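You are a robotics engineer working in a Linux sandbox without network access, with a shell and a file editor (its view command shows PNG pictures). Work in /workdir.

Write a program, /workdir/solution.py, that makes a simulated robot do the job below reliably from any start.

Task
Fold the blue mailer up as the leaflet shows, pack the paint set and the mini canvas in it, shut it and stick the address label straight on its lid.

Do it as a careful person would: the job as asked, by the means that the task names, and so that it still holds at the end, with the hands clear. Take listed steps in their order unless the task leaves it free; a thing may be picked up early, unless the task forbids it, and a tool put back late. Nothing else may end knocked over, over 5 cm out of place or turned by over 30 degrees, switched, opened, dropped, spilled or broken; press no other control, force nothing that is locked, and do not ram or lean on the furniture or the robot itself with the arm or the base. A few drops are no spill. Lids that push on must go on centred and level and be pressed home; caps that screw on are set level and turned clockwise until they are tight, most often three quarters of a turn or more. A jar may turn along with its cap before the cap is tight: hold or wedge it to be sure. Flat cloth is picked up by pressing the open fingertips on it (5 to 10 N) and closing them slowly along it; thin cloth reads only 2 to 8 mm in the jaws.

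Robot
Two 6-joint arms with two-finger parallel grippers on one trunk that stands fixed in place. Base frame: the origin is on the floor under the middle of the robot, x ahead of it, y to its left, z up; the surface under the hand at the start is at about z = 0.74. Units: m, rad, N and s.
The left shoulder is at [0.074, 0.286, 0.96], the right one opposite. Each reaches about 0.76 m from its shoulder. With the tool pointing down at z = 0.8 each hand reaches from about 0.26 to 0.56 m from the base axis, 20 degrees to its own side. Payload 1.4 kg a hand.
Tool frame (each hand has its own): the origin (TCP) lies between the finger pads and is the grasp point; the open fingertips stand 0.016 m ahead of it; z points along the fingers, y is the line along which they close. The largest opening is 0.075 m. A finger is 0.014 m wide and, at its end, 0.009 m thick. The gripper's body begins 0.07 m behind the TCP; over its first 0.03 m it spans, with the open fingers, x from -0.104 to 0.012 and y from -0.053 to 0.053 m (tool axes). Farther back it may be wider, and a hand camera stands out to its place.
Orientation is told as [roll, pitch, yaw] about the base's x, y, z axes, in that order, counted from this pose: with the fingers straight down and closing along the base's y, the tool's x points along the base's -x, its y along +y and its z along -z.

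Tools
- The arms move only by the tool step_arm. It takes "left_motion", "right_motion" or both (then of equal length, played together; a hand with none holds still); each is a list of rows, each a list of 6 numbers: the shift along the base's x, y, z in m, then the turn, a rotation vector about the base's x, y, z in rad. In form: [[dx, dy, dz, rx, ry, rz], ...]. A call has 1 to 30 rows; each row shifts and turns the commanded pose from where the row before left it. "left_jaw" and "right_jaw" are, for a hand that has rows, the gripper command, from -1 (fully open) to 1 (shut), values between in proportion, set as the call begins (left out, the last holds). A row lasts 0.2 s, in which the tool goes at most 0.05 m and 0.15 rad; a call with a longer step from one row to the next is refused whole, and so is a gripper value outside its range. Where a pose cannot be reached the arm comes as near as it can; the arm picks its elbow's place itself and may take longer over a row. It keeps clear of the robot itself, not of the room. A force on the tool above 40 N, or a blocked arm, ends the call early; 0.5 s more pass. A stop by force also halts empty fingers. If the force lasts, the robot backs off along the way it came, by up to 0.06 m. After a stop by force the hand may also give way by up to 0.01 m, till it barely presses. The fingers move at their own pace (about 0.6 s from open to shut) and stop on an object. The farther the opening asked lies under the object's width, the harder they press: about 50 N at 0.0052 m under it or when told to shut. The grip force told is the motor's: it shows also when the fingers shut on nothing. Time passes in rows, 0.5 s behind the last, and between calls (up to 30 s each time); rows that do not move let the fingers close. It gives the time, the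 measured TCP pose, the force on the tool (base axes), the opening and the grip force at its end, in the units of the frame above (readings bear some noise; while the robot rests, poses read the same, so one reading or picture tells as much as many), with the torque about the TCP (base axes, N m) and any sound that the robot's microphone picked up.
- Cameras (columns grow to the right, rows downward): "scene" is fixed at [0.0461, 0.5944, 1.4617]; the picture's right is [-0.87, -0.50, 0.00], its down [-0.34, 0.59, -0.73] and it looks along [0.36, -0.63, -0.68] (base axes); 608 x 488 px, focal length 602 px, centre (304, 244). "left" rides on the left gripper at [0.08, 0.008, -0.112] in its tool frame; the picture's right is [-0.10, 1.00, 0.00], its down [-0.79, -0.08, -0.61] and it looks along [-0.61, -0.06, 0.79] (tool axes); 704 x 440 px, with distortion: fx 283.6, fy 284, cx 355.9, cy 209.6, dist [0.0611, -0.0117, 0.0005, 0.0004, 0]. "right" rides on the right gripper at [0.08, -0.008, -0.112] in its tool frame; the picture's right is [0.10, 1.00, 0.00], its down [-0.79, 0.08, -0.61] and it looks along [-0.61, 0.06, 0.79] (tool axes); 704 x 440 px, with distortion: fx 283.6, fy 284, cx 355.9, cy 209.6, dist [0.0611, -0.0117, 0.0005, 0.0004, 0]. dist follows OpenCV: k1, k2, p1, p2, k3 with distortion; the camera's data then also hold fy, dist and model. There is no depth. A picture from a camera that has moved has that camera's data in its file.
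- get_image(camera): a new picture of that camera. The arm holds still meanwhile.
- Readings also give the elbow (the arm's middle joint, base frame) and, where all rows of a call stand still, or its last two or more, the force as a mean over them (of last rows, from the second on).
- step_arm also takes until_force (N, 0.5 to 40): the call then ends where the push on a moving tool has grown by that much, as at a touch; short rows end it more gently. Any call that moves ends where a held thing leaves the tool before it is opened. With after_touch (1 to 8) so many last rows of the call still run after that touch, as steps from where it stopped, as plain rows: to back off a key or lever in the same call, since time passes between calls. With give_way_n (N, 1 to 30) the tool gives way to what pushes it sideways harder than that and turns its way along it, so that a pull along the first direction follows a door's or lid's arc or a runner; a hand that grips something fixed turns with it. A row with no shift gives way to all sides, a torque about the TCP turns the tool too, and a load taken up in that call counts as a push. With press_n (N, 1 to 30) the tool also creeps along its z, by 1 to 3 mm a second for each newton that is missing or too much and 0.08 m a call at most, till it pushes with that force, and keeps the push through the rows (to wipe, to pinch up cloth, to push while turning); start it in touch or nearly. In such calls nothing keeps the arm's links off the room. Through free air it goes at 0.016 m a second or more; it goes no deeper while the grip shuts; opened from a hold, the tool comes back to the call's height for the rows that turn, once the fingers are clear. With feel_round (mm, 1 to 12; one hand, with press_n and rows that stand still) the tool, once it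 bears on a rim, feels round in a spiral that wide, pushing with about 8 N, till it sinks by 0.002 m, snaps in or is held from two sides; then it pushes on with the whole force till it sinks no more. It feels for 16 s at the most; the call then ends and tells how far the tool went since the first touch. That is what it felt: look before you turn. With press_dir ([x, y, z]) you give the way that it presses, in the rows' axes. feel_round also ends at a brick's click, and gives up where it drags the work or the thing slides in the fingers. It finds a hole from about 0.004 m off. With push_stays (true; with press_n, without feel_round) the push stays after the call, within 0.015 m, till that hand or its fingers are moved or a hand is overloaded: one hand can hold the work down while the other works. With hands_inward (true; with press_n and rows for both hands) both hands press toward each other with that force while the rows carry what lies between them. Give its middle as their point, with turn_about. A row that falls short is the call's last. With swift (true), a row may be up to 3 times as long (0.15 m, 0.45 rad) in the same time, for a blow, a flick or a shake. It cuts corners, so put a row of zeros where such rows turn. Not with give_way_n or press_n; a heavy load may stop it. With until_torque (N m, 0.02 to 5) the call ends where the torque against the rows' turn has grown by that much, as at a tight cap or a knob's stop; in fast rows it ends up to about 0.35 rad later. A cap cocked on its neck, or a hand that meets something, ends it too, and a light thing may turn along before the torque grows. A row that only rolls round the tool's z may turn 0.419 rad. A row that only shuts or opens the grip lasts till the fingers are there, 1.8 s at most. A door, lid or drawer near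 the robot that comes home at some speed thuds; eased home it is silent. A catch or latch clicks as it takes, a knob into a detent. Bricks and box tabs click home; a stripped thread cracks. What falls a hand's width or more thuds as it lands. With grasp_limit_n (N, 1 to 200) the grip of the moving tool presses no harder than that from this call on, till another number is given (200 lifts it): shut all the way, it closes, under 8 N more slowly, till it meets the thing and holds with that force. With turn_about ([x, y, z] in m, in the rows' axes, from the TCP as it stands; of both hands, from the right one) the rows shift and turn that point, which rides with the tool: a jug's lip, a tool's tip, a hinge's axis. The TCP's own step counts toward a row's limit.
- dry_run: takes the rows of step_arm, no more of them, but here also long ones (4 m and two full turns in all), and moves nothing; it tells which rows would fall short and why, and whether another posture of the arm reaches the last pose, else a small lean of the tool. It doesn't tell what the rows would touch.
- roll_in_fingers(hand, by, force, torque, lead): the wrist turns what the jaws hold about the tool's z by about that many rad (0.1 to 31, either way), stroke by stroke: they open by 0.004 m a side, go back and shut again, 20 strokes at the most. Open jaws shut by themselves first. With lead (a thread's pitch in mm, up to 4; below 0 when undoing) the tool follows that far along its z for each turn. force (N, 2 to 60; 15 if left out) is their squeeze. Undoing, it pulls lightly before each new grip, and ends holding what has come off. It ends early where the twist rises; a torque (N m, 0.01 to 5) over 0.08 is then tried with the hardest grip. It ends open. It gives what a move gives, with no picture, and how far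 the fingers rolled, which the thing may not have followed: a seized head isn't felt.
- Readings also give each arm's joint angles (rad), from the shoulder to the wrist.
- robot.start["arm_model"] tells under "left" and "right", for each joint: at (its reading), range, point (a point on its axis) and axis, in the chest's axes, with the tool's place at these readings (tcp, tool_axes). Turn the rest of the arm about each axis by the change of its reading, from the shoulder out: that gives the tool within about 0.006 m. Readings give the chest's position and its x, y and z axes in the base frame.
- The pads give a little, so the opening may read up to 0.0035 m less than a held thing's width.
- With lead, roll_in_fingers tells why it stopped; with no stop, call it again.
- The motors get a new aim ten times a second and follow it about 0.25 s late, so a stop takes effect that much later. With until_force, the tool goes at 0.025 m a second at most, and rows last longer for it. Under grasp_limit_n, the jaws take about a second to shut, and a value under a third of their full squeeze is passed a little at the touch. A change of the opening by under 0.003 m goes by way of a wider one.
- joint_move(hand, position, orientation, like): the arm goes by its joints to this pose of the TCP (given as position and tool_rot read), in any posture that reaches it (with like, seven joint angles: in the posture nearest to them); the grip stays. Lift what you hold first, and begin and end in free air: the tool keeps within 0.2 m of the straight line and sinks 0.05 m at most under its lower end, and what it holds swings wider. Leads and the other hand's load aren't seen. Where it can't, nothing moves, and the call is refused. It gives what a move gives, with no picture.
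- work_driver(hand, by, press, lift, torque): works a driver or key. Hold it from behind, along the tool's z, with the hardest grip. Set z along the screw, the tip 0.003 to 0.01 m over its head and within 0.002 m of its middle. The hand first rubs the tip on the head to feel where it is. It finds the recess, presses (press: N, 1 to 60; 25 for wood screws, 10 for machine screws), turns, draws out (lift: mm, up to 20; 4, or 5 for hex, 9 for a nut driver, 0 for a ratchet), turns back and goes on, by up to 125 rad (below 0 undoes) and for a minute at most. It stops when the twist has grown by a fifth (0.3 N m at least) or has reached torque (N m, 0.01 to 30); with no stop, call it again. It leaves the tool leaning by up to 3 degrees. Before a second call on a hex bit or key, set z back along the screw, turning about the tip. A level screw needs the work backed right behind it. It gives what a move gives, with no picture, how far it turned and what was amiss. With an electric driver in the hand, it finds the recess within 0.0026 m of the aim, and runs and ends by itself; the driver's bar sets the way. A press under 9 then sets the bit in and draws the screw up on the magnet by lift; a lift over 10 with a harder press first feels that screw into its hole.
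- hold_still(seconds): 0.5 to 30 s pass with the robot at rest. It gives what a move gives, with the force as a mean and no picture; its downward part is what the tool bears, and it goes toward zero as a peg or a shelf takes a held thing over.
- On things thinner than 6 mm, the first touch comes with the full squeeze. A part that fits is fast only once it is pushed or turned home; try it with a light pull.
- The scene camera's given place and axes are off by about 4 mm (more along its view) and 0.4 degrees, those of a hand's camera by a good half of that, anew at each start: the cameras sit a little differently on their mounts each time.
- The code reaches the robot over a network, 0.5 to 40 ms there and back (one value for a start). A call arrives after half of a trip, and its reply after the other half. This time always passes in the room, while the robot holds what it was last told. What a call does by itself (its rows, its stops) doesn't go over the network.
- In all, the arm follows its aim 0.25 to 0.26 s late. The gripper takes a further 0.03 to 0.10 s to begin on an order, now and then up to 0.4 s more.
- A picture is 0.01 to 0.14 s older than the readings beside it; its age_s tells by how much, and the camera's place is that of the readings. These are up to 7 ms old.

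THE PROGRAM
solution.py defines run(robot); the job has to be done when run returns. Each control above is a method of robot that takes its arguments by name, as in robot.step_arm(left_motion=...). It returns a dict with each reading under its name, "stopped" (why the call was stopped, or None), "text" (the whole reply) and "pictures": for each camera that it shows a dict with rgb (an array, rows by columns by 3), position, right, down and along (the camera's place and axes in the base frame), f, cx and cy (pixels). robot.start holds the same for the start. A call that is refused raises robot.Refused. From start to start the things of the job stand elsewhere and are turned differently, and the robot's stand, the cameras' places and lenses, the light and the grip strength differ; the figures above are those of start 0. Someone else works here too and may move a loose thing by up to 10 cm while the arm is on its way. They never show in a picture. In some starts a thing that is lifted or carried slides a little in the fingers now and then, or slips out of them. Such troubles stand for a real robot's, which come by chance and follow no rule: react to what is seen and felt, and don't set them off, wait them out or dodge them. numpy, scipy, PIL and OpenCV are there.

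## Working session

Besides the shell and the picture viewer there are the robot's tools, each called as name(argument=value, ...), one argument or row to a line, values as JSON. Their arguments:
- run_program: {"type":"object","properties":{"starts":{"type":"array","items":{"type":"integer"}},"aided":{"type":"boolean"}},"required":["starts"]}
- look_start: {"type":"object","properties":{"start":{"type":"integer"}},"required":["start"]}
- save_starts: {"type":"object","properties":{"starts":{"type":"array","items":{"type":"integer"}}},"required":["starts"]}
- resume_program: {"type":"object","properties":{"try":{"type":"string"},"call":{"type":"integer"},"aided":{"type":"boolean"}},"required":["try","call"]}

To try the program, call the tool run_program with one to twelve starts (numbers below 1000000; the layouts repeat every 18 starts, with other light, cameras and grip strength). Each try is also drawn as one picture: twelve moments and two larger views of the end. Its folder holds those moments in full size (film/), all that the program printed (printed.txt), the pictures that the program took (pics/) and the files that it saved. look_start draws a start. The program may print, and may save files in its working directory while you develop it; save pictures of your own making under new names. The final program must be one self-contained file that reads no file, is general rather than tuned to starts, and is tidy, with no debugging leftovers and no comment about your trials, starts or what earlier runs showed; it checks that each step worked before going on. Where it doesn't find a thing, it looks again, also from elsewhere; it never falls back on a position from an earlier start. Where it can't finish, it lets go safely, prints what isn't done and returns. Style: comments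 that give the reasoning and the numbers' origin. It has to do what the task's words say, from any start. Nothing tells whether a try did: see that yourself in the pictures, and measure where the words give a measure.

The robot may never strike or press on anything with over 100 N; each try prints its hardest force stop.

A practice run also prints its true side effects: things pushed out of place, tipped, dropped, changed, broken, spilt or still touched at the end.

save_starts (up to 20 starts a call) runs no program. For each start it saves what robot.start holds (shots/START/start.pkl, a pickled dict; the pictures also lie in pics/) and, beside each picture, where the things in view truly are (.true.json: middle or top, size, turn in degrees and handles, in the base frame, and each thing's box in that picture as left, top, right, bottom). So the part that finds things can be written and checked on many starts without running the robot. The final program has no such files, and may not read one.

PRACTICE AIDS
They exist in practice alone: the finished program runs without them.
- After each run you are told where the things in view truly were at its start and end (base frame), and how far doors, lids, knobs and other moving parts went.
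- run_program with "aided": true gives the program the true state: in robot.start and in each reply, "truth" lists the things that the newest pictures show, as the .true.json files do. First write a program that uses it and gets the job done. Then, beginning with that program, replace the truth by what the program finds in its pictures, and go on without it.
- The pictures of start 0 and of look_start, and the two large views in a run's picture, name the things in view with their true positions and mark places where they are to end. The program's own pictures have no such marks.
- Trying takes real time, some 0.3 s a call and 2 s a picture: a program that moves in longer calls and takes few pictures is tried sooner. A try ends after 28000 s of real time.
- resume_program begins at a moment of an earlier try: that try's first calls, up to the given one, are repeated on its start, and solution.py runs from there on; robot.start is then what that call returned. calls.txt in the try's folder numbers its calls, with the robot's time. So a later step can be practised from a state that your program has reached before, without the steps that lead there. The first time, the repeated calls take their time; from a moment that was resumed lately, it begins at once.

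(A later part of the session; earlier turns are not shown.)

```bash
cd /workdir && cat src/arm.py src/mailer.py src/dev.py
```

```text
class Trouble(Exception):
    """A step that didn't work."""


class Arm:
    """One arm: its readings, its command, and the calibration that turns readings into true poses."""
    # Calibration: joint offsets, sag per N m of weight, shift and tilt of the shoulder, camera mount.
    SPREAD = np.r_[np.radians([2, 2, 2, 3, 2, 2]), np.radians([0.001, 0.06, 0.1, 0.25, 0.25, 0.5]),
                   0.015, 0.008, 0.008, np.radians([0.3, 0.7]), [0.002] * 3, np.radians([0.25] * 3)]
    USUAL = np.r_[np.zeros(6), np.radians([0, 0.02, 0.03, 0.45, 0.4, 0.5]), np.zeros(11)]
    STIFFNESS = np.array([150, 250, 120, 20, 10, 12.0])   # N m a radian, from pressing on the table

    def __init__(self, start, hand):
        self.hand = hand
        self.side = 1 if hand == "left" else -1
        self.kin = Kinematics(start, hand)
        self.fix = self.USUAL.copy()
        self.command = read_pose(start, hand)
        self.read(start)
        self.mount = inv(self.reading) @ Camera(start["pictures"][hand]).T
        self.aim = self.now()

    def read(self, reply):
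        self.reading = read_pose(reply, self.hand)
        self.q = np.array(reply[self.hand + "_joint angles"])[Kinematics.JOINTS]
        self.opening = reply[self.hand + "_opening"]
        self.force = np.array(reply.get(self.hand + "_mean force", reply[self.hand + "_ft_force"]))

    def weight(self, q):
        """The tool's pose by the readings and the torque of the arm's own weight at each joint."""
        T, p, a = self.kin.forward(q)
        # Rough masses: their scale is absorbed by the fitted sag.
        masses = np.array([0, 1.4, 1.0, 0.45, 0.4, 0.7])
        centres = np.array([p[0], (p[1] + p[2]) / 2, (p[2] + p[3]) / 2, p[4], p[5], apply(T, [-0.04, 0, -0.09])])
        beyond = np.cumsum(masses[::-1])[::-1]
        moment = np.cumsum((masses[:, None] * centres)[::-1], 0)[::-1] - beyond[:, None] * p
        return T, 9.81 * (moment[:, 0] * a[:, 1] - moment[:, 1] * a[:, 0])

    def correction(self, q, fix=None, weight=None):
        """The true tool pose is this times the pose that is read at q."""
        fix = self.fix if fix is None else fix
        T, torque = self.weight(q) if weight is None else weight
        bent = self.kin.forward(q + fix[:6] + fix[6:12] * torque)[0]
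        shoulder = self.kin.points[0]
        tilt = rot([fix[15], fix[16], 0])
        return pose(shoulder - tilt @ shoulder + fix[12:15], tilt) @ bent @ inv(T)

    def lens(self, fix=None):
        fix = self.fix if fix is None else fix
        return self.mount @ pose(fix[17:20], rot(fix[20:23]))

    def now(self):
        return self.correction(self.q) @ self.reading

    def solve(self, target):
        """The command and the joint angles that give a true pose."""
        command, q = target, self.q
        for _ in range(3):
            command = inv(self.correction(q)) @ target
            found = self.kin.posture(command)
            q = q if np.isnan(found).any() else found
        return command, found

    def loaded(self, T, force, at=None, torque=0):
        """Where to aim so that the hand stands at T while it pushes at a point (its tips) and twists so hard."""
        q = self.solve(T)[1]
        if np.isnan(q).any():
            return T
        free, J = self.kin.jacobian(q)
        wrench = np.r_[force, cross((tip_of(T) if at is None else at) - T[:3, 3], force) + torque]
        bent = self.kin.forward(q + J.T @ wrench / self.STIFFNESS)[0]
        return pose(T[:3, 3] + bent[:3, 3] - free[:3, 3], bent[:3, :3] @ free[:3, :3].T @ T[:3, :3])

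    def room(self, T, hand=SHUT_HAND):
        """How far a pose is from the joints' ends (0.1 m for a radian) and from the robot's body."""
        margin = self.kin.margin(self.kin.posture(T))
        return np.minimum(0.1 * margin, gap_to_box(self.kin.shape(T, hand), *PLATE))


class Rig:
    """Both arms, moved along lists of true poses."""

    def __init__(self, robot):
        self.robot = robot
        self.arms = {h: Arm(robot.start, h) for h in HANDS}
        self.left, self.right = self.arms["left"], self.arms["right"]
        self.reply = robot.start

    def take(self, reply):
        self.reply = reply
        for arm in self.arms.values():
            arm.read(reply)
        return reply

    def play(self, paths, jaws=None, **options):
        """Each path is a list of true poses, one a row. Returns why it stopped, or None."""
        count = max(len(p) for p in paths.values())
        rows, commands = {}, {}
        for arm, path in paths.items():
            last = arm.command
            rows[arm], commands[arm] = [], []
            for target in list(path) + [path[-1]] * (count - len(path)):
                command, found = arm.solve(target)
                if arm.kin.margin(found) < -0.02:
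                    raise Trouble(f"the {arm.hand} hand can't reach {np.round(target[:3, 3], 3)} {found}")
                rows[arm].append(np.r_[command[:3, 3] - last[:3, 3],
                                       rotvec(command[:3, :3] @ last[:3, :3].T)].tolist())
                commands[arm].append(command)
                last = command
        for first in range(0, count, 30):
            arguments = {arm.hand + "_motion": r[first:first + 30] for arm, r in rows.items()}
            arguments.update({arm.hand + "_jaw": jaw(w) for arm, w in (jaws or {}).items()})
            reply = self.take(self.robot.step_arm(**arguments, **options))
            last = min(first + 30, count) - 1
            for arm, path in paths.items():
                arm.command, arm.aim = commands[arm][last], path[min(last, len(path) - 1)]
            if reply["stopped"]:
                for arm in paths:
                    arm.command, arm.aim = arm.reading, arm.now()
                return reply["stopped"]
            if "out of reach" in reply["text"]:
                raise Trouble(next(l for l in reply["text"].splitlines() if "out of reach" in l))
        return None

    def move(self, goals, speed=0.2, jaws=None, **options):
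        """Straight through each hand's list of poses; both hands keep in step."""
        goals = {a: g if isinstance(g, list) else [g] for a, g in goals.items()}
        paths = {arm: [] for arm in goals}
        last = {arm: arm.aim for arm in goals}
        for k in range(max(len(g) for g in goals.values())):
            ends = {arm: g[min(k, len(g) - 1)] for arm, g in goals.items()}
            count = max(1, math.ceil(max(rows_between(last[arm], ends[arm], speed) for arm in goals)))
            for arm in goals:
                paths[arm] += [between(last[arm], ends[arm], (i + 1) / count) for i in range(count)]
            last = ends
        return self.play(paths, jaws, **options)

    def swing(self, goals, jaws=None):
        """Through free air by the joints, which keeps the wrists inside their ranges."""
        paths = {}
        for arm, target in goals.items():
            start, end = arm.kin.posture(arm.aim), arm.kin.posture(target)
            if arm.kin.margin(end) < 0:
                raise Trouble(f"the {arm.hand} hand can't reach {np.round(target[:3, 3], 3)}")
            start = arm.q if np.isnan(start).any() else start
            fine = [arm.kin.forward(q)[0] for q in np.linspace(start, end, 9)]
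            offset = arm.aim @ inv(fine[0])
            fine = [between(offset @ T, T, k / 8) for k, T in enumerate(fine)]
            # The joints' own way may sag between its ends.
            low = [apply(T, OPEN_HAND[:, :3])[:, 2].min() for T in fine]
            fine = [shifted(T, max(0, min(low[0], low[-1]) - z) * EZ) for T, z in zip(fine, low)]
            count = math.ceil(8 * max(rows_between(A, B, 0.25) for A, B in zip(fine, fine[1:])) + 0.01)
            paths[arm] = [between(fine[min(int(s), 7)], fine[min(int(s), 7) + 1], s - min(int(s), 7))
                          for s in np.linspace(0, 8, count + 1)[1:]]
        return self.play(paths, jaws)

    def grip(self, widths, **options):
        return self.play({arm: [arm.aim] * 3 for arm in widths}, widths, **options)

    def anchor(self, arm):
        """Opening from a hold resets the command to some place near by; this makes it known again. Free air only."""
        angles = Rotation.from_matrix(arm.command[:3, :3] @ DOWN).as_euler("xyz")
        self.take(self.robot.joint_move(hand=arm.hand, position=arm.command[:3, 3].tolist(),
                                        orientation=angles.tolist(), like=np.insert(arm.q, 2, 0).tolist()))

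    def look(self, name):
        """A picture with the calibrated pose of its camera."""
        camera = Camera(self.robot.get_image(camera=name)["pictures"][name])
        if name in self.arms:
            arm = self.arms[name]
            camera.arm, camera.q, camera.reading = arm, arm.q, arm.reading
            camera.T = arm.now() @ arm.lens()
        return camera


def jaw(width):
    return float(np.clip(1 - 2 * width / 0.075, -1, 1))


def rows_between(A, B, speed):
    """Rows from A to B; a row lasts 0.2 s and may hold 0.05 m and 0.15 rad."""
    shift = np.linalg.norm(B[:3, 3] - A[:3, 3])
    turn = np.linalg.norm(rotvec(B[:3, :3] @ A[:3, :3].T))
    return max(shift / min(0.2 * speed, 0.045), turn / min(0.135, 2 * speed))


def box_corners(u0, u1, v0, v1):
    return [(u0, v0), (u1, v0), (u1, v1), (u0, v1)]


def make_panels():
    """name: (parent, a point on the crease, the way from the crease into the panel, outline), on the flat blank (m).

    The sizes were measured on pictures of the blank. A name's second part is the side: 1 right, -1 left.
    """
    tuck = [(73.6, 203), (73.7, 235), (71, 243), (66.3, 249.3), (59.6, 253.5), (52, 255.3)]
    front = [(85, -49), (85, -108.2), (10, -108.2), (7, -101)]
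    table = {"floor": (None, (0, 0), (0, 1), box_corners(-88.4, 88.4, -49, 49)),
             "front": ("floor", (0, -49), (0, -1), [(-u, v) for u, v in front] + [(0, -98)] + front[::-1]),
             "back": ("floor", (0, 49), (0, 1), box_corners(-85, 85, 49, 108.2)),
             "lid": ("back", (0, 108.2), (0, 1), box_corners(-78.5, 78.5, 108.2, 203)),
             "tuck": ("lid", (0, 203), (0, 1), tuck + [(-u, v) for u, v in tuck[::-1]])}
    ear = [(85, 52), (128, 52), (131, 55), (131, 89.8), (105.6, 104.4), (85, 105.6)]
    wing = [(77, 109.5), (90, 113.2), (103, 121.2), (116, 134.3), (128, 150), (128, 177.4), (77, 196)]
    for s in (1, -1):
        sides = {"front ear": ("front", 85, [(u, -v) for u, v in ear[::-1]]),
                 "back ear": ("back", 85, ear),
                 "wing": ("lid", 77, wing),
                 "outer": ("floor", 88.4, box_corners(88.4, 147.3, -50.3, 50.3)),
                 "top": (("outer", s), 147.3, box_corners(147.3, 154.1, -46, 46)),
                 "inner": (("top", s), 154.1, [(154.1, -46), (212, -43), (212, 43), (154.1, 46)])}
        for name, (parent, crease, outline) in sides.items():
            table[name, s] = (parent, (s * crease, 0), (s, 0), [(s * u, v) for u, v in outline[::s]])
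    return {name: (parent, np.array([*at, 500 * CARD]) / 1000, np.array([*way, 0.0]), np.array(outline) / 1000)
            for name, (parent, at, way, outline) in table.items()}


PANELS = make_panels()


class Mailer:
    """Where the floor lies and how far each crease is folded (degrees; 0 flat, 90 as in the shut box)."""

    def __init__(self, T, angles=None):
        self.T = T
        self.angles = {name: 0.0 for name in PANELS} | (angles or {})

    def folded(self, angles):
        return Mailer(self.T, self.angles | angles)

    def frame(self, name):
        """The pose that takes a panel's points from the flat blank to where they are now."""
        parent, at, way, _ = PANELS[name]
        if parent is None:
            return self.T
        return self.frame(parent) @ turn_about(at, cross(way, EZ), math.radians(self.angles[name]))

    def at(self, name, u, v, w=1.5):
        """A point given in mm on the flat blank; w is 0 on the outer face and 3 on the inner."""
        return apply(self.frame(name), np.array([u, v, w]) / 1000)

    def way(self, name, u, v, w):
        return self.frame(name)[:3, :3] @ unit([u, v, w])

    def crease(self, name, along=0):
        """A frame on a panel's crease, fixed to its parent: x outward, y along the crease, z to the inner face."""
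        parent, at, way, outline = PANELS[name]
        side = cross(EZ, way)
        return self.frame(parent) @ pose(at + along / 1000 * np.abs(side), np.c_[way, side, EZ])

    def gap(self, balls, name):
        """The distance between some balls and a panel."""
        p = apply(inv(self.frame(name)), balls[:, :3])
        a = PANELS[name][3]
        edge = np.roll(a, -1, 0) - a
        d = p[:, None, :2] - a
        along = np.clip((d * edge).sum(-1) / (edge * edge).sum(-1), 0, 1)
        beside = np.linalg.norm(d - along[..., None] * edge, axis=-1).min(1)
        crossings = ((d[..., 1] < 0) != (d[..., 1] < edge[:, 1])) & (
            (d[..., 0] * edge[:, 1] - d[..., 1] * edge[:, 0]) * edge[:, 1] < 0)
        beside[crossings.sum(1) % 2 == 1] = 0
        return (np.hypot(beside, p[:, 2] - CARD / 2) - CARD / 2 - balls[:, 3]).min()

    def touching(self, name, u, v, axes, face=-1):
        """The tool pose with the shut fingers at (u, v) and just on a panel's outer (-1) or inner (1) face."""
        F = self.frame(name)
        T = with_tip(self.at(name, u, v, 1.5 + 1.5 * face), axes)
        p = apply(inv(F) @ T, FINGER_EDGES)
        outline = PANELS[name][3]
        over = ((p[:, :2] >= outline.min(0)) & (p[:, :2] <= outline.max(0))).all(1)
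        depth = (CARD / 2 - face * (p[over, 2] - CARD / 2)).max()
        return shifted(T, face * depth * F[:3, 2])


def crease_moment(length, angle, most=0):
    """What a crease pushes back with (N m) at this angle, when it has been folded that far or to most before."""
    # Measured: the card keeps 0.565 of every degree beyond 13, and springs with 3 N m a radian and metre.
    return 3.0 * length * math.radians(angle - 0.565 * max(0, max(angle, most) - 13))


import pickle,base64,builtins,traceback
np.set_printoptions(precision=2,suppress=True,linewidth=200)
_out=open('out.txt','w')
def print(*a): builtins.print(*a,file=_out,flush=True)
class Rec:
    """development only: records all replies"""
    def __init__(s, robot):
        s.r=robot; s.start=robot.start; s.Refused=robot.Refused; s.log=[('start',{},robot.start)]; s.n=N0; s.truth={}; s.marks={}; s.last={}
        s.see(robot.start)
    def see(s,r):
        for t in r.get('truth',[]): s.truth[t['name']]=dict(t,n=s.n)
    def __getattr__(s,name):
        f=getattr(s.r,name)
        def g(**k):
            s.n+=1; r=f(**k); s.see(r)
            rr=dict(r,n=s.n)
            if 'pictures' in rr:
                rr['pictures']={c:dict(p,rgb=cv2.imencode('.png',np.asarray(p['rgb']))[1]) for c,p in rr['pictures'].items()}
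            s.log.append((name,k,rr)); return r
        return g
    def angles(s):
        return ' '.join(f"{''.join(w[0] for w in n[12:].split())}={t['now']:.0f}" for n,t in sorted(s.truth.items()) if 'now' in t and t['n']==s.n and abs(t['now']-s.last.get(n,0))>1.5 and not s.last.update({n:t['now']}))
    def save(s): pickle.dump(s.log,open('log.pkl','wb'))
def mark(rig,name,**extra):
    r=rig.robot; d={h:{k:v for k,v in a.__dict__.items() if k!='kin'} for h,a in rig.arms.items()}
    r.marks[name]=dict(n=r.n,arms=d,kin={h:a.kin.__dict__ for h,a in rig.arms.items()},extra=extra)
    r.marks[name]=pickle.loads(pickle.dumps(r.marks[name]))
    pickle.dump(r.marks,open('marks.pkl','wb')); print('== mark',name,r.n)
def restore(robot):
    rig=Rig.__new__(Rig); rig.robot=robot; rig.arms={}; rig.reply=robot.start
    for h in HANDS:
        a=Arm.__new__(Arm); a.__dict__.update(STATE['arms'][h]); a.kin=Kinematics.__new__(Kinematics); k=a.kin; k.__dict__.update(STATE['kin'][h]); rig.arms[h]=a
        k.zero,_,o=k.layout(k.tool); k.sense=np.sign([k.axes[0,2],1,1,1,k.axes[4]@o,k.axes[5]@k.tool[:3,2]])
    rig.left,rig.right=rig.arms['left'],rig.arms['right']
    rig.take(robot.start)
    for a in rig.arms.values():
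        if np.linalg.norm(a.reading[:3,3]-a.command[:3,3])>0.004: print('anchor',a.hand,(a.reading[:3,3]-a.command[:3,3])*1000); rig.anchor(a)
    return rig,STATE['extra']
def run(robot):
    rec=Rec(robot)
    try: main(rec)
    except Exception: print(traceback.format_exc()); builtins.print('EXC')
    finally: rec.save()
```

```bash
cd /workdir && cat x.py
```

```text
def sync(a): a.command,a.aim=a.reading,a.now()
def ang(robot,*names): return [robot.truth.get('blue mailer '+n,{'now':-1})['now'] for n in names]
class X:
    """experiment helper"""
    def __init__(s,rig,B): s.rig=rig; s.B=B; s.cams=['scene']
    def bt(s,p,z,y): return s.B@tool(np.array(p,float)/1000,np.array(z,float),np.array(y,float))
    def st(s,a):
        T=inv(s.B)@a.now(); return (tip_of(T)*1000).round(1), (a.force@s.B[:3,:3]).round(0), round(a.opening*1000,1)
    def show(s,t,*arms,cam=None):
        r=s.rig.robot; n0=r.n
        for c in ([cam] if cam else s.cams): s.rig.look(c)
        for v in r.truth.values():
            if v['n']>n0: v['n']=r.n
        m=r.truth['blue mailer']
        print(t,*[v for a in arms for v in s.st(a)],r.angles(),m['centre'][:2],m['yaw'],m['tilt'] or '','' if m['n']==r.n else 'OLD')
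    def truth(s):
        m=s.rig.robot.truth['blue mailer']; yaw=np.radians(m['yaw'])
        if np.cos(yaw)*s.B[0,0]+np.sin(yaw)*s.B[1,0]<0: yaw+=np.pi
        return on_table(*m['centre'][:2],yaw)
    def tie(s): s.G=s.B@inv(s.truth())
    def update(s):
        if s.rig.robot.truth['blue mailer']['centre'][0]: s.B=s.G@s.truth()
def low(axes,opening=0):
    """how far the tip block's lowest corner is under the tip's middle"""
    c=np.array([(x,y*(0.0085+opening/2),0) for x in (-0.006,0.007) for y in (-1,1)])
    return -(c@axes.T)[:,2].min()
def short(n):
    w=n[12:].split(); s={'left':-1,'right':1}.get(w[0])
    k=' '.join(w[1:] if s else w); k={'front wall':'front','back wall':'back','tuck flap':'tuck','lid wing':'wing','outer wall':'outer','wall top':'top','inner wall':'inner'}.get(k,k)
    return (k,s) if s else k
def true_angles(robot): return {n:0.0 for n in PANELS}|KNOWN|{short(n):t['now'] for n,t in robot.truth.items() if 'now' in t}
KNOWN={}
def room(rig,goals,hand=None):
    n=max(len(g) for g in goals.values()); o=[]
    for k in range(n):
        P={a:g[min(k,len(g)-1)] for a,g in goals.items()}
        r=[a.room(T) for a,T in P.items()]
        if len(P)==2: r.append(gap_between(*[a.kin.shape(T,SHUT_HAND) for a,T in P.items()]))
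        o.append(r)
    return (np.min(o,0)*1000).round()
def axb(M,lean_v=0,lean_u=0,yaw=0):
    """tool axes in the box frame: yaw, then body leaning toward -v, then toward +u"""
    return M.T[:3,:3]@rot(np.radians(lean_u)*EY)@rot(np.radians(lean_v)*EX)@rot(np.radians(yaw)*EZ)@DOWN
def state(x):
    [x.rig.look(c) for c in x.cams]; x.update(); return Mailer(x.B,true_angles(x.rig.robot))
def carry(x,target):
    rig=x.rig
    for _ in range(3):
        M=state(x); opts=[]
        for arm in (rig.left,rig.right):
            for u in (-35,35):
                for f in (1,-1):
                    for tilt in (0,20,-20):
                        G=grasp_on(M,'front',u,-85,f,tilt); path=[between(M.T,target,s)@inv(M.T)@G for s in np.linspace(0,1,11)]
                        r=np.minimum.accumulate(arm.room(np.array([shifted(G,0.06*EZ)]+path)))[1:]; n=int((r>0.012).sum())
                        if n>1: opts.append((n,r[n-1]-abs(tilt)*0.0005,len(opts),arm,path[:n],(u,f,tilt)))
        n,r,_,arm,path,k=max(opts); G=path[0]; other=rig.left if arm is rig.right else rig.right
        rig.swing({other:parked(other)}); rig.swing({arm:shifted(G,0.06*EZ)},jaws={arm:0.03}); rig.move({arm:G}); rig.grip({arm:0},grasp_limit_n=30)
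        rig.move({arm:[shifted(T,0.002*EZ) for T in path]+[path[-1]]},speed=0.12); rig.grip({arm:0.03},grasp_limit_n=200)
        rig.move({arm:shifted(arm.aim,0.06*EZ)}); x.show(('carried',arm.hand,k,n)); x.update()
        if n==11: return
def lean_axes(M,az,lean,xaz):
    """box frame: flat side facing azimuth xaz, then the wrist leaning toward azimuth az (deg from +u)"""
    return M.T[:3,:3]@rot(np.radians(lean)*rot(np.radians(az)*EZ)@EY)@rot(np.radians(xaz-180)*EZ)@DOWN
def press(rig,arm,H,N,other={}):
    rig.swing({arm:shifted(H,-0.09*H[:3,2])}|other,jaws={arm:0}|{a:0 for a in other}); rig.move({arm:[shifted(H,0.008*EZ),shifted(H,-0.003*EZ),arm.loaded(H,-N*EZ)]},speed=0.08)
def unpress(rig,arm,H): rig.move({arm:[H,shifted(H,-0.09*H[:3,2])]})
def ear_push(M,name,a,r=36,z=14):
    kind,s=name; back=kind=='back ear'; sv=1 if back else -1; m=M.folded({name:a}); mir=lambda d: d if s>0 else 180-d
    if back: az,lean,xaz=np.interp(a,[0,90,140],[-10,-35,-65]),np.interp(a,[0,90,140],[32,22,26]),np.interp(a,[0,140],[185,200])
    else: az,lean,xaz=np.interp(a,[0,90,140],[-60,0,45]),np.interp(a,[0,90,140],[15,10,8]),np.interp(a,[0,90,150],[200,200,240])
    return m.touching(name,s*(85+r),sv*(49+z),lean_axes(M,mir(az),lean,mir(xaz))),m
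def ear(x,arm,name,goal=150):
    rig=x.rig; M=state(x); a0=M.angles[name]
    def P(a,k=1):
        T,m=ear_push(M,name,a); return arm.loaded(T,k*crease_moment(0.054,max(a,0))/0.036*m.way(name,0,0,1)) if k else T
    T0=P(a0-25,0); up=T0[:3,2]*-0.06
    rig.swing({arm:shifted(T0,up+0.02*EZ)},jaws={arm:0}); rig.move({arm:T0},speed=0.12)
    for aa in (np.arange(a0,50,20),(60,75,90),(105,120,135),(goal,)):
        s=rig.move({arm:[P(a) for a in aa]},speed=0.08); x.show((aa[-1],s),arm)
    rig.robot.hold_still(seconds=3); x.show(('held',panel_angle(M,name,arm.now(),100,178)))
    rig.move({arm:[P(a,0.5) for a in (130,110,90)]+[P(65,0)]},speed=0.1); rig.move({arm:shifted(arm.aim,-0.08*arm.aim[:3,2])}); x.show('off')
def begin(robot):
    rig,ex=restore(robot); x=X(rig,ex['B']); x.G=ex['G']; KNOWN.update(ex.get('angles',{})); x.show('start'); x.update(); return rig,rig.left,rig.right,x
def keep(x,name): mark(x.rig,name,B=x.B,G=x.G,angles=true_angles(x.rig.robot))
def panel_angle(M,name,T,lo,hi,face=-1):
    """the angle at which the panel would just touch the fingers at T"""
    for _ in range(12):
        t=(lo+hi)/2; F=M.folded({name:t}).frame(name); p=apply(inv(F)@T,FINGER_EDGES); o=PANELS[name][3]
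        over=((p[:,:2]>=o.min(0))&(p[:,:2]<=o.max(0))).all(1)
        if over.any() and p[over,2].max()>0: lo=t
        else: hi=t
    return round(t,1)
def front(rig,L,R,x,goal=143):
    robot=rig.robot; M=state(x); B=x.B[:3,:3]; ax=lambda l: axb(M,l)
    H=M.touching('floor',-50,8,ax(-35),1); U=55
    rig.swing({L:shifted(H,0.05*EZ),R:with_tip(M.at('front',U,-130,50),ax(0))},jaws={L:0,R:0})
    rig.move({L:[shifted(H,0.008*EZ),shifted(H,-0.003*EZ),L.loaded(H,-18*EZ)],R:[with_tip(M.at('front',U,-125,10),ax(0)),with_tip(M.at('front',U,-125,-1),ax(0))]},speed=0.08)
    def edge(t,lean,F=7,under=0):
        m=M.folded({'front':t}); A=ax(lean)
        T=with_tip(m.at('front',U,-108.2,-0.5)-0.0072*A[:,1]+under/1000*A[:,2],A)
        return R.loaded(T,F*m.way('front',0,1,0)+crease_moment(0.17,t)/0.059*m.way('front',0,0,1))
    def face(t,r=44,load=1,extra=0):
        m=M.folded({'front':t}); lean=np.interp(t,[110,150],[40,20])
        return R.loaded(m.touching('front',U,-49-r,ax(lean)),load*(crease_moment(0.17,t)+extra)/r*1000*(m.way('front',0,0,1)+0.4*m.way('front',0,1,0)))
    rig.move({R:[edge(0,0)]*2},speed=0.03)
    rig.move({R:[edge(t,l,7,u) for t,l,u in ((10,0,0),(20,10,1),(30,25,3),(45,40,8))]+[face(t) for t in (65,80,95,110,125,135)]},speed=0.07)
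    e=0
    for k in range(4):
        rig.move({R:[face(goal,extra=e)]*3},speed=0.05); est=panel_angle(M,'front',R.now(),100,175); x.show(('est',est),R)
        if est>goal-1.5: break
        e+=0.04*(goal-est)
    robot.hold_still(seconds=5); x.show(('est',panel_angle(M,'front',R.now(),100,175)),R)
    rig.move({R:[face(a,load=0.5) for a in (125,110,95)]+[face(70,load=0)]},speed=0.1)
    rig.move({a:shifted(a.aim,0.08*EZ) for a in (L,R)}); x.show('up'); x.update()
def jaws_at(C,inner,lean,width,flip):
    """hand with closing line across the crease; inner = (a,z) of the inner finger's pad tip; lean inward (deg)"""
    R=rot(-np.radians(lean)*EY); out=R@EX; up=R@EZ
    tip=np.array([inner[0],0,inner[1]])+out*width/2
    return C@tool(tip,-up,flip*out)
def pick_flip(arm,C): return max((1,-1),key=lambda f:min(arm.room(jaws_at(C,(0,0),l,0.06,f),OPEN_HAND) for l in (0,45)))
def rock(x,arm,name,along,length,rest=0,N=22,F=11,top=45):
    rig=x.rig; M=state(x); C=M.crease(name,along); f=pick_flip(arm,C); length/=1000
    w=length*np.cos(np.radians(rest))+0.004; w0=min(0.075,w+0.012)
    def P(lean,width,N=0,dz=0,a=-0.004):
        l=np.radians(lean); T=jaws_at(C,(a-0.0076+0.0076*np.cos(l),0.0015+dz+0.0076*max(0,np.sin(l))),lean,width,f)
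        return arm.loaded(T,-N*EZ,at=apply(C,[-0.008,0,0.0015]) if lean>=0 else None) if N else T
    t0=-3.5 if rest<10 else 0; a0=-0.004-(w0-w)/2
    if np.linalg.norm(arm.aim[:3,3]-P(t0,w0)[:3,3])>0.03:
        rig.swing({arm:P(t0,w0,0,0.06,a0)},jaws={arm:w0})
    rig.move({arm:[P(t0,w0,0,0.008,a0),P(t0,w0,0,-0.002,a0),P(t0,w0,N*.7,0,a0)]},speed=0.08,jaws={arm:w0}); print('down',*x.st(arm),rig.reply[arm.hand+'_wrist_torque'])
    rig.play({arm:[P(t0,w,N*.7)]},jaws={arm:w-0.001},grasp_limit_n=30); print('shut',*x.st(arm),rig.reply[arm.hand+'_gripper_force'])
    rig.play({arm:[P(t0,w,N)]*2},jaws={arm:w-0.014},grasp_limit_n=F); print('lim',*x.st(arm),rig.reply[arm.hand+'_gripper_force']); w=arm.opening
    rig.move({arm:[P(l,w-0.00012*l,N) for l in np.linspace(0,top,6)]},speed=0.06); x.show(('top',rig.reply[arm.hand+'_gripper_force']),arm)
    w=arm.opening; w1=0.075; rig.play({arm:[P(top,(w+w1)/2,10),P(top,w1,5),P(top,w1,5)]},jaws={arm:w1})
    rig.move({arm:[P(top,w1,0,0.004),P(top/2,w1,0,0.006),P(0,w1,0,0.008)]},speed=0.1); x.show('back',arm)

def gather(x,arm,name,along,length,out=8,verbose=False):
    rig=x.rig; M=state(x); C=M.crease(name,along); f=pick_flip(arm,C); w=length/1000*np.cos(np.radians(M.angles[name]+out))+0.004
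    P=lambda w,N,l=0,a=-0.004,dz=0: arm.loaded(jaws_at(C,(a,0.0015+dz+w*max(0,np.sin(np.radians(-l)))),l,w,f),-N*EZ,at=apply(C,[-0.008,0,0.0015]))
    P=lambda w,N,l=0,a=-0.004,dz=0: arm.loaded(jaws_at(C,(a,0.0015+dz),l,w,f),-N*EZ,at=apply(C,[-0.008,0,0.0015]))
    w=length/1000*np.cos(np.radians(M.angles[name]))+0.004
    rig.move({arm:[P(w+0.008,0,dz=0.004),P(w+0.008,15)]},speed=0.08,jaws={arm:w+0.008})
    for w in np.linspace(w-0.008,0.003,5):
        rig.play({arm:[P(w,15,a=-0.004+0.0025*(w<0.01))]*2},jaws={arm:w if w>0.004 else 0},grasp_limit_n=20)
        if verbose: x.show(round(w*1000),arm); print('   ',rig.reply[arm.hand+'_gripper_force'])
    return C,f
def grasp_on(M,name,u,v,flip,tilt=0):
    """jaws shut on a panel, tips at (u,v), the hand lying in the panel's plane beyond its free edge, tilted in that plane"""
    F=M.frame(name); way=PANELS[name][2]
    return tool(M.at(name,u,v),-F[:3,:3]@rot(np.radians(tilt)*EZ)@way,flip*F[:3,2])
def link_path(M,flip,U=0):
    A=[grasp_on(M.folded({'back':b,'lid':0,'tuck':t}),'tuck',U,209,flip) for b,t in ((0,90),(15,72),(30,48),(45,20),(55,0))]
    seq=((55,0),(70,-18),(85,-32),(100,-45),(115,-57),(130,-68),(143,-78))
    B=[grasp_on(M.folded({'back':b,'lid':l,'tuck':0}),'lid',U,182,flip) for b,l in seq]
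    return A,B,seq
def ear_path(M,name,angles,tilt=0,r=33,flat_to_hinge=True):
    kind,s=name; sv=1 if kind=='back ear' else -1; out=[]
    for a in angles:
        m=M.folded({name:a}); t=np.radians(tilt)
        z=-m.way(name,s*np.sin(t),sv*np.cos(t),0); xt=m.way(name,-s,0,0)*(1 if flat_to_hinge else -1)
        out.append(tool(m.at(name,s*(85+r),sv*76),z,cross(z,xt)))
    return out
def holders(M,us=(-50,0,50),v=-5):
    out=[]
    for u in us:
        for az,lean in [(0,0)]+[(a,l) for a in range(0,360,45) for l in (20,35)]:
            for yaw in (0,90,180,270):
                A=M.T[:3,:3]@rot(np.radians(lean)*rot(np.radians(az)*EZ)@EY)@rot(np.radians(yaw)*EZ)@DOWN
                out.append(((u,az,lean,yaw),M.touching('floor',u,v,A,1)))
    return out
def panel_gap(M,balls,skip=()): return min(M.gap(balls,n) for n in PANELS if n not in skip)
```

```bash
cd /workdir && cat e32.py e33.py st.py lg.py build.py; cat src/see.py src/blank.py src/survey.py
```

```text
def main(robot):
    rig,L,R,x=begin(robot)
    rig.swing({L:parked(L)})
    for k in range(2):
        rock(x,R,'front',30,59.2,rest=true_angles(robot)['front'],top=45,N=16)
    C,f=gather(x,R,'front',30,59.2,verbose=True)
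    def G(t,N=8,r=0.006):
        l=np.radians(t-90); T=jaws_at(C,(-0.0015*np.cos(l)-r*np.sin(l),-0.0015*np.sin(l)+r*np.cos(l)),t-90,0.003,f)
        return R.loaded(T,-N*EZ,torque=-C[:3,1]*(crease_moment(0.17,t)+0.04*max(0,t-135)))
    rig.grip({R:0},grasp_limit_n=200); x.show('grip',R)
    for t in (100,115,130,136,142):
        print(room(rig,{R:[G(t)]}))
        rig.move({R:[G(t)]},speed=0.06); x.show(t,R); print('   lean',np.degrees(np.arccos(-R.now()[2,2])),rig.reply['right_wrist_torque'])
    robot.hold_still(seconds=5); x.show('held',R)
    rig.move({R:[G(t) for t in (130,115,100,90)]},speed=0.1); rig.grip({R:0.03}); rig.move({R:shifted(R.aim,0.08*EZ)}); x.show('up',R); print(R.aim[:3,3]-R.now()[:3,3]); x.update(); keep(x,'b')
def main(robot):
    rig,L,R,x=begin(robot)
    carry(x,R,on_table(0.34,-0.105,np.radians(-25)),u=30)
    keep(x,'t'); x.cams=['scene','left']; rig.swing({R:shifted(R.aim,[-0.02,-0.1,0.05])},jaws={R:0})
    for k in range(2):
        rock(x,L,'tuck',0,52.3,rest=true_angles(robot)['tuck'],top=42)
    C,f=gather(x,L,'tuck',0,52.3); rig.grip({L:0},grasp_limit_n=200); x.show('gathered',L)
    if true_angles(robot)['tuck']<60: return
    M=state(x); f=max((1,-1),key=lambda f:link_path(M,f)[0][0][:3,1]@L.now()[:3,1]); A,Bp,seq=link_path(M,f)
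    H=M.touching('floor',-20,-10,axb(M,20),1); print(room(rig,{L:A+Bp,R:[H]}))
    rig.swing({R:shifted(H,-0.08*H[:3,2])}); rig.move({R:[shifted(H,0.008*EZ),shifted(H,-0.003*EZ),R.loaded(H,-18*EZ)]},speed=0.08)
    for T in A: rig.move({L:T},speed=0.1); x.show('A',L)
    keep(x,'m')
    rig.grip({L:0.010}); rig.move({L:Bp[0]},speed=0.06); x.show('slid',L); rig.grip({L:0}); x.show('gripped',L)
    def ld(T,b,l,k=1):
        m=M.folded({'back':b,'lid':l}); Mb=crease_moment(0.17,b)+0.04*max(0,b-135); Ml=crease_moment(0.157,-l) if l<-13 else 0.008*-l
        n=(Mb+Ml)/0.059; ax=min(25,n/max(0.3,np.sin(np.radians(-l))))*min(1,-l/30)
        sh=(n-ax*np.sin(np.radians(-l)))/np.cos(np.radians(l)) if l>-60 else 0
        F=k*(ax*m.way('lid',0,-1,0)+sh*m.way('lid',0,0,1))
        return L.loaded(T,F,at=m.at('lid',0,108.2),torque=k*m.way('lid',-1,0,0)*Ml)
    for T,(b,l) in zip(Bp,seq):
        s=rig.move({L:ld(T,b,l)},speed=0.06); x.show((b,l,s),L,R)
        if s: break
    robot.hold_still(seconds=5); x.show('held',L)
    back=[grasp_on(M.folded({'back':b,'lid':l,'tuck':0}),'lid',0,182,f) for b,l in ((130,-68),(110,-55),(90,-42))]
    rig.move({L:back},speed=0.08); x.show('back',L)
    rig.grip({L:0.02}); rig.move({L:shifted(L.aim,-0.10*L.aim[:3,2])}); rig.move({R:[H,shifted(H,-0.09*H[:3,2])]}); x.show('up'); x.update(); keep(x,'c')
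exec(open('lg.py').read()); exec(open('x.py').read())
start=pickle.load(open('shots/10/start.pkl','rb'))
L,R=Arm(start,'left'),Arm(start,'right')
FEED=(pose([0.401,0.245,0.777]),np.array([0.06,0.06,0.038]))
def grid_st(xs,ys,yaws): return np.array([on_table(x,y,np.radians(a)) for x in xs for y in ys for a in yaws])
def score(S,paths,boxes=()):
    out=np.full(len(S),1.0)
    for a,(P,hand) in paths.items():
        T=S[:,None]@np.array(P)[None]; m=0.1*a.kin.margin(a.kin.posture(T)).min(1); out=np.minimum(out,m)
    ok=np.where(out>0)[0]
    for i in range(0,len(ok),200):
        k=ok[i:i+200]
        for a,(P,hand) in paths.items():
            b=a.kin.shape(S[k][:,None]@np.array(P)[None],hand)
            for bx in (PLATE,*boxes): out[k]=np.minimum(out[k],gap_to_box(b,*bx).min(1))
    return out
def table(xs,ys,yaws,alts,boxes=(),need=0.01):
    S=grid_st(xs,ys,yaws); sc=np.max([score(S,p,boxes) for p in alts],0).reshape(len(xs),len(ys),len(yaws))
    print('x',xs)
    for j,y in enumerate(ys):
        row=[]
        for i in range(len(xs)):
            ok=sc[i,j]>need; s='';k=0
            while k<len(ok):
                if ok[k]:
                    e=k
                    while e+1<len(ok) and ok[e+1]: e+=1
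                    s+=f'{yaws[k]}..{yaws[e]} '; k=e+1
                else: k+=1
            row.append(s or '-')
        print(round(y,2),' | '.join(row))
M0=Mailer(np.eye(4)); YAWS=list(range(-180,180,10))
def pair_table(xs,ys,yaws,work,holds,Ms,need=0.012,boxes=(),pairs=((L,R),(R,L))):
    """work: list of (label,[poses],balls)"""
    S=grid_st(xs,ys,yaws); best=np.zeros(len(S)); who=['']*len(S)
    holds=[(k,H) for k,H in holds if min(panel_gap(m,placed(H,SHUT_HAND)[SHUT_HAND[:,2]<0.005],('floor',)) for m in Ms)>0.002]
    for W,Hh in pairs:
        sh={}
        for lab,P,balls in work:
            sw=score(S,{W:(P,balls)},boxes)
            if sw.max()<need: continue
            wb=placed(np.array(P),balls).reshape(-1,4)
            for k,H in holds:
                g=gap_between(wb,placed(H,SHUT_HAND))
                if g<need: continue
                if k not in sh: sh[k]=score(S,{Hh:([H],SHUT_HAND)},boxes)
                sc=np.minimum(np.minimum(sw,sh[k]),g)
                for i in np.where((sc>need)&(best<need))[0]:
                    a=W.kin.shape(S[i]@np.array(P),balls); b=Hh.kin.shape(S[i]@H,SHUT_HAND)
                    gg=min(gap_between(a[:,-7:].reshape(-1,4),b),gap_between(a.reshape(-1,4),b[-7:]))
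                    if gg>need: best[i]=min(sc[i],gg); who[i]=(W.hand,lab,k)
    show_table(best.reshape(len(xs),len(ys),len(yaws)),xs,ys,yaws,need); return S,best,who
def show_table(sc,xs,ys,yaws,need):
    for j,y in enumerate(ys):
        row=[]
        for i in range(len(xs)):
            ok=sc[i,j]>need; s='';k=0
            while k<len(ok):
                if ok[k]:
                    e=k
                    while e+1<len(ok) and ok[e+1]: e+=1
                    s+=f'{yaws[k]}..{yaws[e]} '; k=e+1
                else: k+=1
            row.append(s or '-')
        print(round(y,2),' | '.join(row))
import pickle,sys,glob
exec(''.join(open(f'/workdir/src/{m.strip()}.py').read() for m in open('/workdir/src/ORDER')))
np.set_printoptions(precision=2,suppress=True,linewidth=200)
def load(run):
    L=pickle.load(open(f'/workdir/runs/{run}/log.pkl','rb'))
    for n,k,r in L:
        for c,p in r.get('pictures',{}).items():
            if p['rgb'].ndim<3: p['rgb']=cv2.imdecode(p['rgb'],1)
    return L
def grid(ims,cols,name='/workdir/pics/z.png'):
    h=max(i.shape[0] for i in ims); w=max(i.shape[1] for i in ims)
    ims=[np.pad(i,((0,h-i.shape[0]),(0,w-i.shape[1]),(0,0))) for i in ims]
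    while len(ims)%cols: ims.append(ims[0]*0)
    cv2.imwrite(name,np.vstack([np.hstack(ims[i:i+cols]) for i in range(0,len(ims),cols)])[...,::-1])
import sys,pickle,base64
# build.py exp.py [run mark]
mods=[l.strip() for l in open('src/ORDER')]
s=''.join(open(f'src/{m}.py').read() for m in mods)
s+='\nN0=0\nSTATE=None\n'+open('src/dev.py').read()
if len(sys.argv)>2:
    m=pickle.load(open(f'runs/{sys.argv[2]}/marks.pkl','rb'))[sys.argv[3]]
    s+=f"\nSTATE=pickle.loads(base64.b64decode({base64.b64encode(pickle.dumps(m))!r}))\nN0={m['n']}\n"
    print('resume',sys.argv[2],m['n'])
s+=open(sys.argv[1]).read()
compile(s,'solution.py','exec')
open('solution.py','w').write(s)


class Camera:
    """A picture with its lens, and the pose (columns: right, down, along) it was taken from."""

    def __init__(self, picture):
        self.rgb = np.asarray(picture["rgb"])
        self.f = np.array([picture["f"], picture.get("fy", picture["f"])])
        # The given centre counts from the picture's corner, numpy from the first pixel's middle.
        self.centre = np.array([picture["cx"], picture["cy"]]) - 0.5
        self.dist = np.array(picture.get("dist", np.zeros(5)), float)
        axes = np.array([picture["right"], picture["down"], picture["along"]], float).T
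        self.T = pose(picture["position"], Rotation.from_matrix(axes).as_matrix())
        self.given, self.arm = self.T, None
        f = self.rgb.astype(np.float32)
        self.blue = (f[..., 2] - f[..., 0]) / (f[..., 2] + f[..., 0] + 20)
        self.chroma = f[..., 2] - f[..., 0]

    def project(self, points, T=None):
        T = self.T if T is None else T
        p = (np.asarray(points, float) - T[:3, 3]) @ T[:3, :3]
        z = np.maximum(p[..., 2], 1e-3)
        x, y = p[..., 0] / z, p[..., 1] / z
        k1, k2, p1, p2, k3 = self.dist
        r2 = np.minimum(x * x + y * y, 3.0)   # the polynomial holds inside the picture only
        g = 1 + r2 * (k1 + r2 * (k2 + r2 * k3))
        out = np.stack([x * g + 2 * p1 * x * y + p2 * (r2 + 2 * x * x),
                        y * g + p1 * (r2 + 2 * y * y) + 2 * p2 * x * y], -1)
        return out * self.f + self.centre

    def rays(self, pixels):
        K = np.array([[self.f[0], 0, self.centre[0]], [0, self.f[1], self.centre[1]], [0, 0, 1]])
        p = cv2.undistortPoints(np.asarray(pixels, float).reshape(-1, 1, 2), K, self.dist).reshape(-1, 2)
        return np.c_[p, np.ones(len(p))] @ self.T[:3, :3].T

    def on_plane(self, pixels, z):
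        d = self.rays(pixels)
        return self.T[:3, 3] + d * ((z - self.T[2, 3]) / d[:, 2])[:, None]

    def inside(self, pixels, border=2):
        h, w = self.rgb.shape[:2]
        return ((pixels[..., 0] > border) & (pixels[..., 0] < w - 1 - border)
                & (pixels[..., 1] > border) & (pixels[..., 1] < h - 1 - border))


def sample(image, pixels):
    p = np.asarray(pixels, np.float32)
    flat = p.reshape(-1, p.shape[-2], 2) if p.ndim > 2 else p[None]
    out = cv2.remap(image, flat[..., 0], flat[..., 1], cv2.INTER_LINEAR, borderMode=cv2.BORDER_REPLICATE)
    return out.reshape(p.shape[:-1] + image.shape[2:])


CARD = 0.003
# The right half of the blank's outline (mm): x along the floor, y towards the lid.
HALF_OUTLINE = np.array([
    (0, -98), (7, -101), (10, -108.2), (85, -108.2), (88, -105.6), (105.6, -104.4), (131, -89.8), (131, -55),
    (128, -52), (131, -50.3), (149.4, -50.3), (149.4, -46), (154, -46), (212, -43), (212, -9), (215, -7),
    (215, 7), (212, 9), (212, 43), (154, 46), (149.4, 46), (149.4, 50.3), (131, 50.3), (128, 52), (131, 55),
    (131, 89.8), (105.6, 104.4), (88, 105.6), (85, 108.2), (79, 109.5), (90, 113.2), (103, 121.2), (116, 134.3),
    (128, 150), (128, 177.4), (79.8, 195.4), (79.4, 202.5), (73.6, 203), (73.7, 235), (71, 243), (66.3, 249.3),
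    (59.6, 253.5), (52, 255.3), (0, 255.3)]) / 1000
OUTLINE = np.vstack([HALF_OUTLINE, (HALF_OUTLINE * [-1, 1])[-2:0:-1]])


def edge_points(polygon, step=0.004, shortest=0.012):
    """Points along a counter-clockwise polygon, clear of its corners, and their outward normals."""
    points, normals = [], []
    for a, b in zip(polygon, np.roll(polygon, -1, 0)):
        length = np.linalg.norm(b - a)
        if length >= shortest:
            t = (b - a) / length
            for s in np.linspace(0.003, length - 0.003, int((length - 0.006) / step) + 1):
                points.append([*(a + t * s), 0])
                normals.append([t[1], -t[0], 0])
    return np.array(points), np.array(normals)


RIM, RIM_NORMALS = edge_points(OUTLINE)


def match_rim(camera, T, blank, reach):
    """Where the flat blank's rim shows against the table, up to reach pixels from where it is expected.

    Gives the rim's points (blank frame), the pixels found and the direction in which each was sought.
    """
    normals = RIM_NORMALS @ blank[:3, :3].T
    # Where the cut face is turned to the camera, its lower edge borders on the table.
    facing = ((T[:3, 3] - apply(blank, RIM)) * normals).sum(1) > 0
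    local = RIM + np.where(facing, 0, CARD)[:, None] * EZ
    points = apply(blank, local)
    p = camera.project(points, T)
    t = camera.project(points + 0.001 * np.cross(EZ, normals), T) - p
    n = np.c_[t[:, 1], -t[:, 0]]
    n /= np.linalg.norm(n, axis=1)[:, None] + 1e-9
    n *= np.sign(((camera.project(points + 0.001 * normals, T) - p) * n).sum(1))[:, None]
    s = np.arange(-reach - 4, reach + 4.01, 0.5)
    pixels = p[:, None] + s[None, :, None] * n[:, None]
    blue, chroma = sample(camera.blue, pixels), sample(camera.chroma, pixels)
    good = (blue[:, :-16] > 0.22) & (blue[:, 16:] < -0.03) & camera.inside(pixels[:, 8:-8], 4)
    drop = (chroma[:, 6:-10] - chroma[:, 10:-6]) * good
    best = np.argmax(drop * (1 - 0.3 * np.abs(s[8:-8]) / reach), 1)
    ok = good[np.arange(len(best)), best]
    window = best[:, None] + np.arange(2, 15)
    weight = np.maximum(-np.diff(np.take_along_axis(chroma, window, 1)), 0) ** 2
    offset = (weight * (s[window][:, :-1] + 0.25)).sum(1) / (weight.sum(1) + 1e-6)
    return local[ok], (p + offset[:, None] * n)[ok], n[ok]


def card_evidence(camera):
    """+1 where the picture shows blue card, -1 where it shows the table, else 0."""
    return (camera.blue > 0.22).astype(np.float32) - (camera.blue < -0.03)


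def table_map(camera, image, cell, corner, shape, z=TABLE):
    """An image as seen from straight above; rows run along x, columns along y."""
    points = np.dstack([*(np.indices(shape) * cell + np.reshape(corner, (2, 1, 1))), np.full(shape, z)])
    pixels = camera.project(points)
    seen = camera.inside(pixels) & ((points - camera.T[:3, 3]) @ camera.T[:3, 2] > 0.05)
    return (sample(image, pixels).T * seen.T).T


def find_blank(cameras):
    """The flat blank's pose to within a centimetre or two, and how well it fits (0 to 1)."""
    cell, corner, half = 0.006, np.array([-0.2, -0.7]), 48
    evidence = sum(table_map(c, card_evidence(c), cell, corner, (200, 234)) for c in cameras)
    evidence = np.clip(evidence, -1, 1)
    best = (0.0, None)
    for yaw in np.radians(np.arange(0, 360, 3)):
        inside = np.zeros((2 * half + 1,) * 2, np.uint8)
        corners = (OUTLINE @ rot(yaw * EZ)[:2, :2].T / cell + half)[:, ::-1]
        cv2.fillPoly(inside, [np.round(corners * 16).astype(np.int32)], 1, shift=4)
        # Card inside the outline counts for it, card in a band round it against it.
        template = 2.0 * inside - cv2.dilate(inside, np.ones((9, 9)))
        score = cv2.matchTemplate(evidence, template.astype(np.float32), cv2.TM_CCORR) / np.abs(template).sum()
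        at = np.unravel_index(score.argmax(), score.shape)
        if score[at] > best[0]:
            best = (score[at], on_table(*(corner + (np.array(at) + half) * cell), yaw))
    return best[1], best[0]


GRID = np.array([(x, y, 0) for x in np.arange(-0.24, 0.24, 0.01) for y in np.arange(-0.14, 0.29, 0.01)])
GRID_SIGN = np.array([cv2.pointPolygonTest(OUTLINE.astype(np.float32), (x, y), False) for x, y, _ in GRID])


def locate_camera(camera, blank, doubt):
    """The camera's pose against the flat blank, with its covariance; None if too little of the rim shows.

    The pose that the camera comes with may be off by doubt (rad).
    """
    evidence = cv2.GaussianBlur(card_evidence(camera), (0, 0), 2)
    points = apply(blank, GRID)

    def overlap(T):
        pixels = camera.project(points, T)
        return (sample(evidence, pixels) * camera.inside(pixels)) @ GRID_SIGN

    T = camera.T
    for span in (doubt, doubt / 3):
        turns = itertools.product(np.linspace(-span, span, 7), np.linspace(-span, span, 7), (-span / 2, 0, span / 2))
        T = max((T @ pose(axes=rot(turn)) for turn in turns), key=overlap)
    for reach in (14, 9, 5, 3, 2):
        local, pixels, normals = match_rim(camera, T, blank, reach)
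        if len(local) < 60:
            return None
        # The seventh unknown is how far blur makes the card seem to spread (pixels).
        x, errors, information = least_squares(
            lambda x: np.r_[((camera.project(apply(blank, local), nudged(T, x[:6])) - pixels) * normals).sum(1) + x[6],
                            8 * (x[6] + 0.55)], np.zeros(7), 1e-6, reach / 5, 2)
        T = nudged(T, x[:6])
    camera.dbg=(x[6],np.median(np.abs(errors)),len(errors))
    if np.median(np.abs(errors)) > 0.6:
        return None
    # The rim's errors go together along each edge, so a pixel each; the rest is the joints' play.
    return inv(blank) @ T, np.linalg.inv(information)[:6, :6] + np.diag([0.0003] * 3 + [0.001] * 3) ** 2


def parked(arm):
    """Out of the cameras' way, above everything that stands on the table."""
    return pose([0.25, arm.side * 0.42, 0.98], DOWN)


def attitude(arm, yaw=0, outward=0, back=0):
    """Tool axes: turned inward by yaw, the wrist then leaning to its own side and to the robot (degrees)."""
    lean = np.radians([-arm.side * outward, -back, 0])
    return rot(lean) @ rot(np.radians(-arm.side * yaw) * EZ) @ DOWN


# The attitudes span those in which the hands later work; every other one is taken from higher up.
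SURVEY_ATTITUDES = [(0, 0, 0), (0, 25, -15), (0, 45, 0), (-45, 35, 0), (-70, 15, 10), (-45, 0, 0), (0, -20, 10),
                    (0, 0, 35), (45, 30, 25), (85, 0, 30), (90, 35, 0), (90, 0, 0), (45, 15, -20), (40, 0, 0)]


def survey_pose(arm, lens, blank, axes, clearance):
    """The pose in this attitude from which the hand's camera sees most of the blank's rim."""
    height = TABLE + clearance - (OPEN_HAND[:, :3] @ axes.T)[:, 2].min()
    rim = apply(blank, RIM[::4])
    # The leaflet stands just behind the blank.
    farthest = max(0.50, rim[:, 0].max())
    options = []
    for x, y in itertools.product(np.arange(0.22, 0.47, 0.03), np.arange(-0.08, 0.27, 0.03)):
        T = pose([x, arm.side * y, height], axes)
        shape = placed(T, OPEN_HAND)
        if shape[:, 0].max() < farthest and gap_to_box(shape, *PLATE) > 0.04:
            pixels = lens.project(rim, T @ arm.mount)
            # The gripper hides the picture's lower half; a view from nearer the middle is sharper.
            seen = lens.inside(pixels, 15) & (pixels[:, 1] < 250)
            options.append((-seen.mean() + 0.5 * np.linalg.norm(T[:2, 3] - rim[:, :2].mean(0)), x, y, T))
    for *_, T in sorted(options)[:25]:
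        if arm.kin.margin(arm.kin.posture(T)) > 0.08:
            return T
    return None


def fit_calibration(rig, sightings, blank):
    """Both arms' calibrations and the blank's pose, from camera poses that were seen against the blank."""
    arms = list(rig.arms.values())
    size = len(Arm.SPREAD)
    weights = {id(c): c.arm.weight(c.q) for c, _, _ in sightings if c.arm}
    whiten = [np.linalg.inv(np.linalg.cholesky(covariance)) for _, _, covariance in sightings]

    def unpack(z):
        fixes = {arm: Arm.USUAL + Arm.SPREAD * z[3 + k * size:3 + (k + 1) * size] for k, arm in enumerate(arms)}
        return on_table(*(np.r_[blank[:2, 3], yaw_of(blank)] + 0.05 * z[:3])), fixes

    def errors(z):
        place, fixes = unpack(z)
        out = [z]
        for (camera, seen, _), W in zip(sightings, whiten):
            arm, T = camera.arm, camera.given
            if arm:
                T = arm.correction(camera.q, fixes[arm], weights[id(camera)]) @ camera.reading @ arm.lens(fixes[arm])
            d = inv(place @ seen) @ T
            out.append(W @ np.r_[d[:3, 3], cv2.Rodrigues(d[:3, :3])[0].ravel()])
        return np.concatenate(out)

    z, left_over, _ = least_squares(errors, np.zeros(3 + 2 * size), 1e-3, 4.0, 3)
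    place, fixes = unpack(z)
    for arm in arms:
        command = arm.solve(arm.aim)[0]
        arm.fix = fixes[arm]
        arm.aim = arm.correction(arm.q) @ command
    return place, left_over[len(z):].reshape(-1, 6)


def calibrate(rig):
    """Finds the flat blank and uses it as the target on which both arms are calibrated."""
    arms = list(rig.arms.values())
    cameras = [Camera(p) for p in rig.robot.start["pictures"].values()]
    rig.swing({arm: parked(arm) for arm in arms})
    scene = rig.look("scene")
    blank, quality = find_blank(cameras + [scene])
    if quality < 0.5:
        raise Trouble("the flat mailer isn't to be seen")
    sightings = []
    found = locate_camera(scene, blank, 0.02)
    if found:
        sightings.append((scene, found[0], found[1] + np.diag([0.004, 0.004, 0.008, 0.007, 0.007, 0.007]) ** 2))
    for arm in arms:
        lens = Camera(rig.robot.start["pictures"][arm.hand])
        for k, angles in enumerate(SURVEY_ATTITUDES):
            # 0.1 m clears the label feeder, the tallest thing near the blank.
            T = survey_pose(arm, lens, blank, attitude(arm, *angles), 0.15 - 0.05 * (k % 4 > 0))
            if T is None:
                print('no pose',arm.hand,angles)
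                continue
            rig.swing({arm: T})
            camera = rig.look(arm.hand)
            found = locate_camera(camera, blank, 0.12)
            if found:
                sightings.append((camera, *found))
        rig.swing({arm: parked(arm)})
    blank, errors = fit_calibration(rig, sightings, blank)
    return blank, sightings
```

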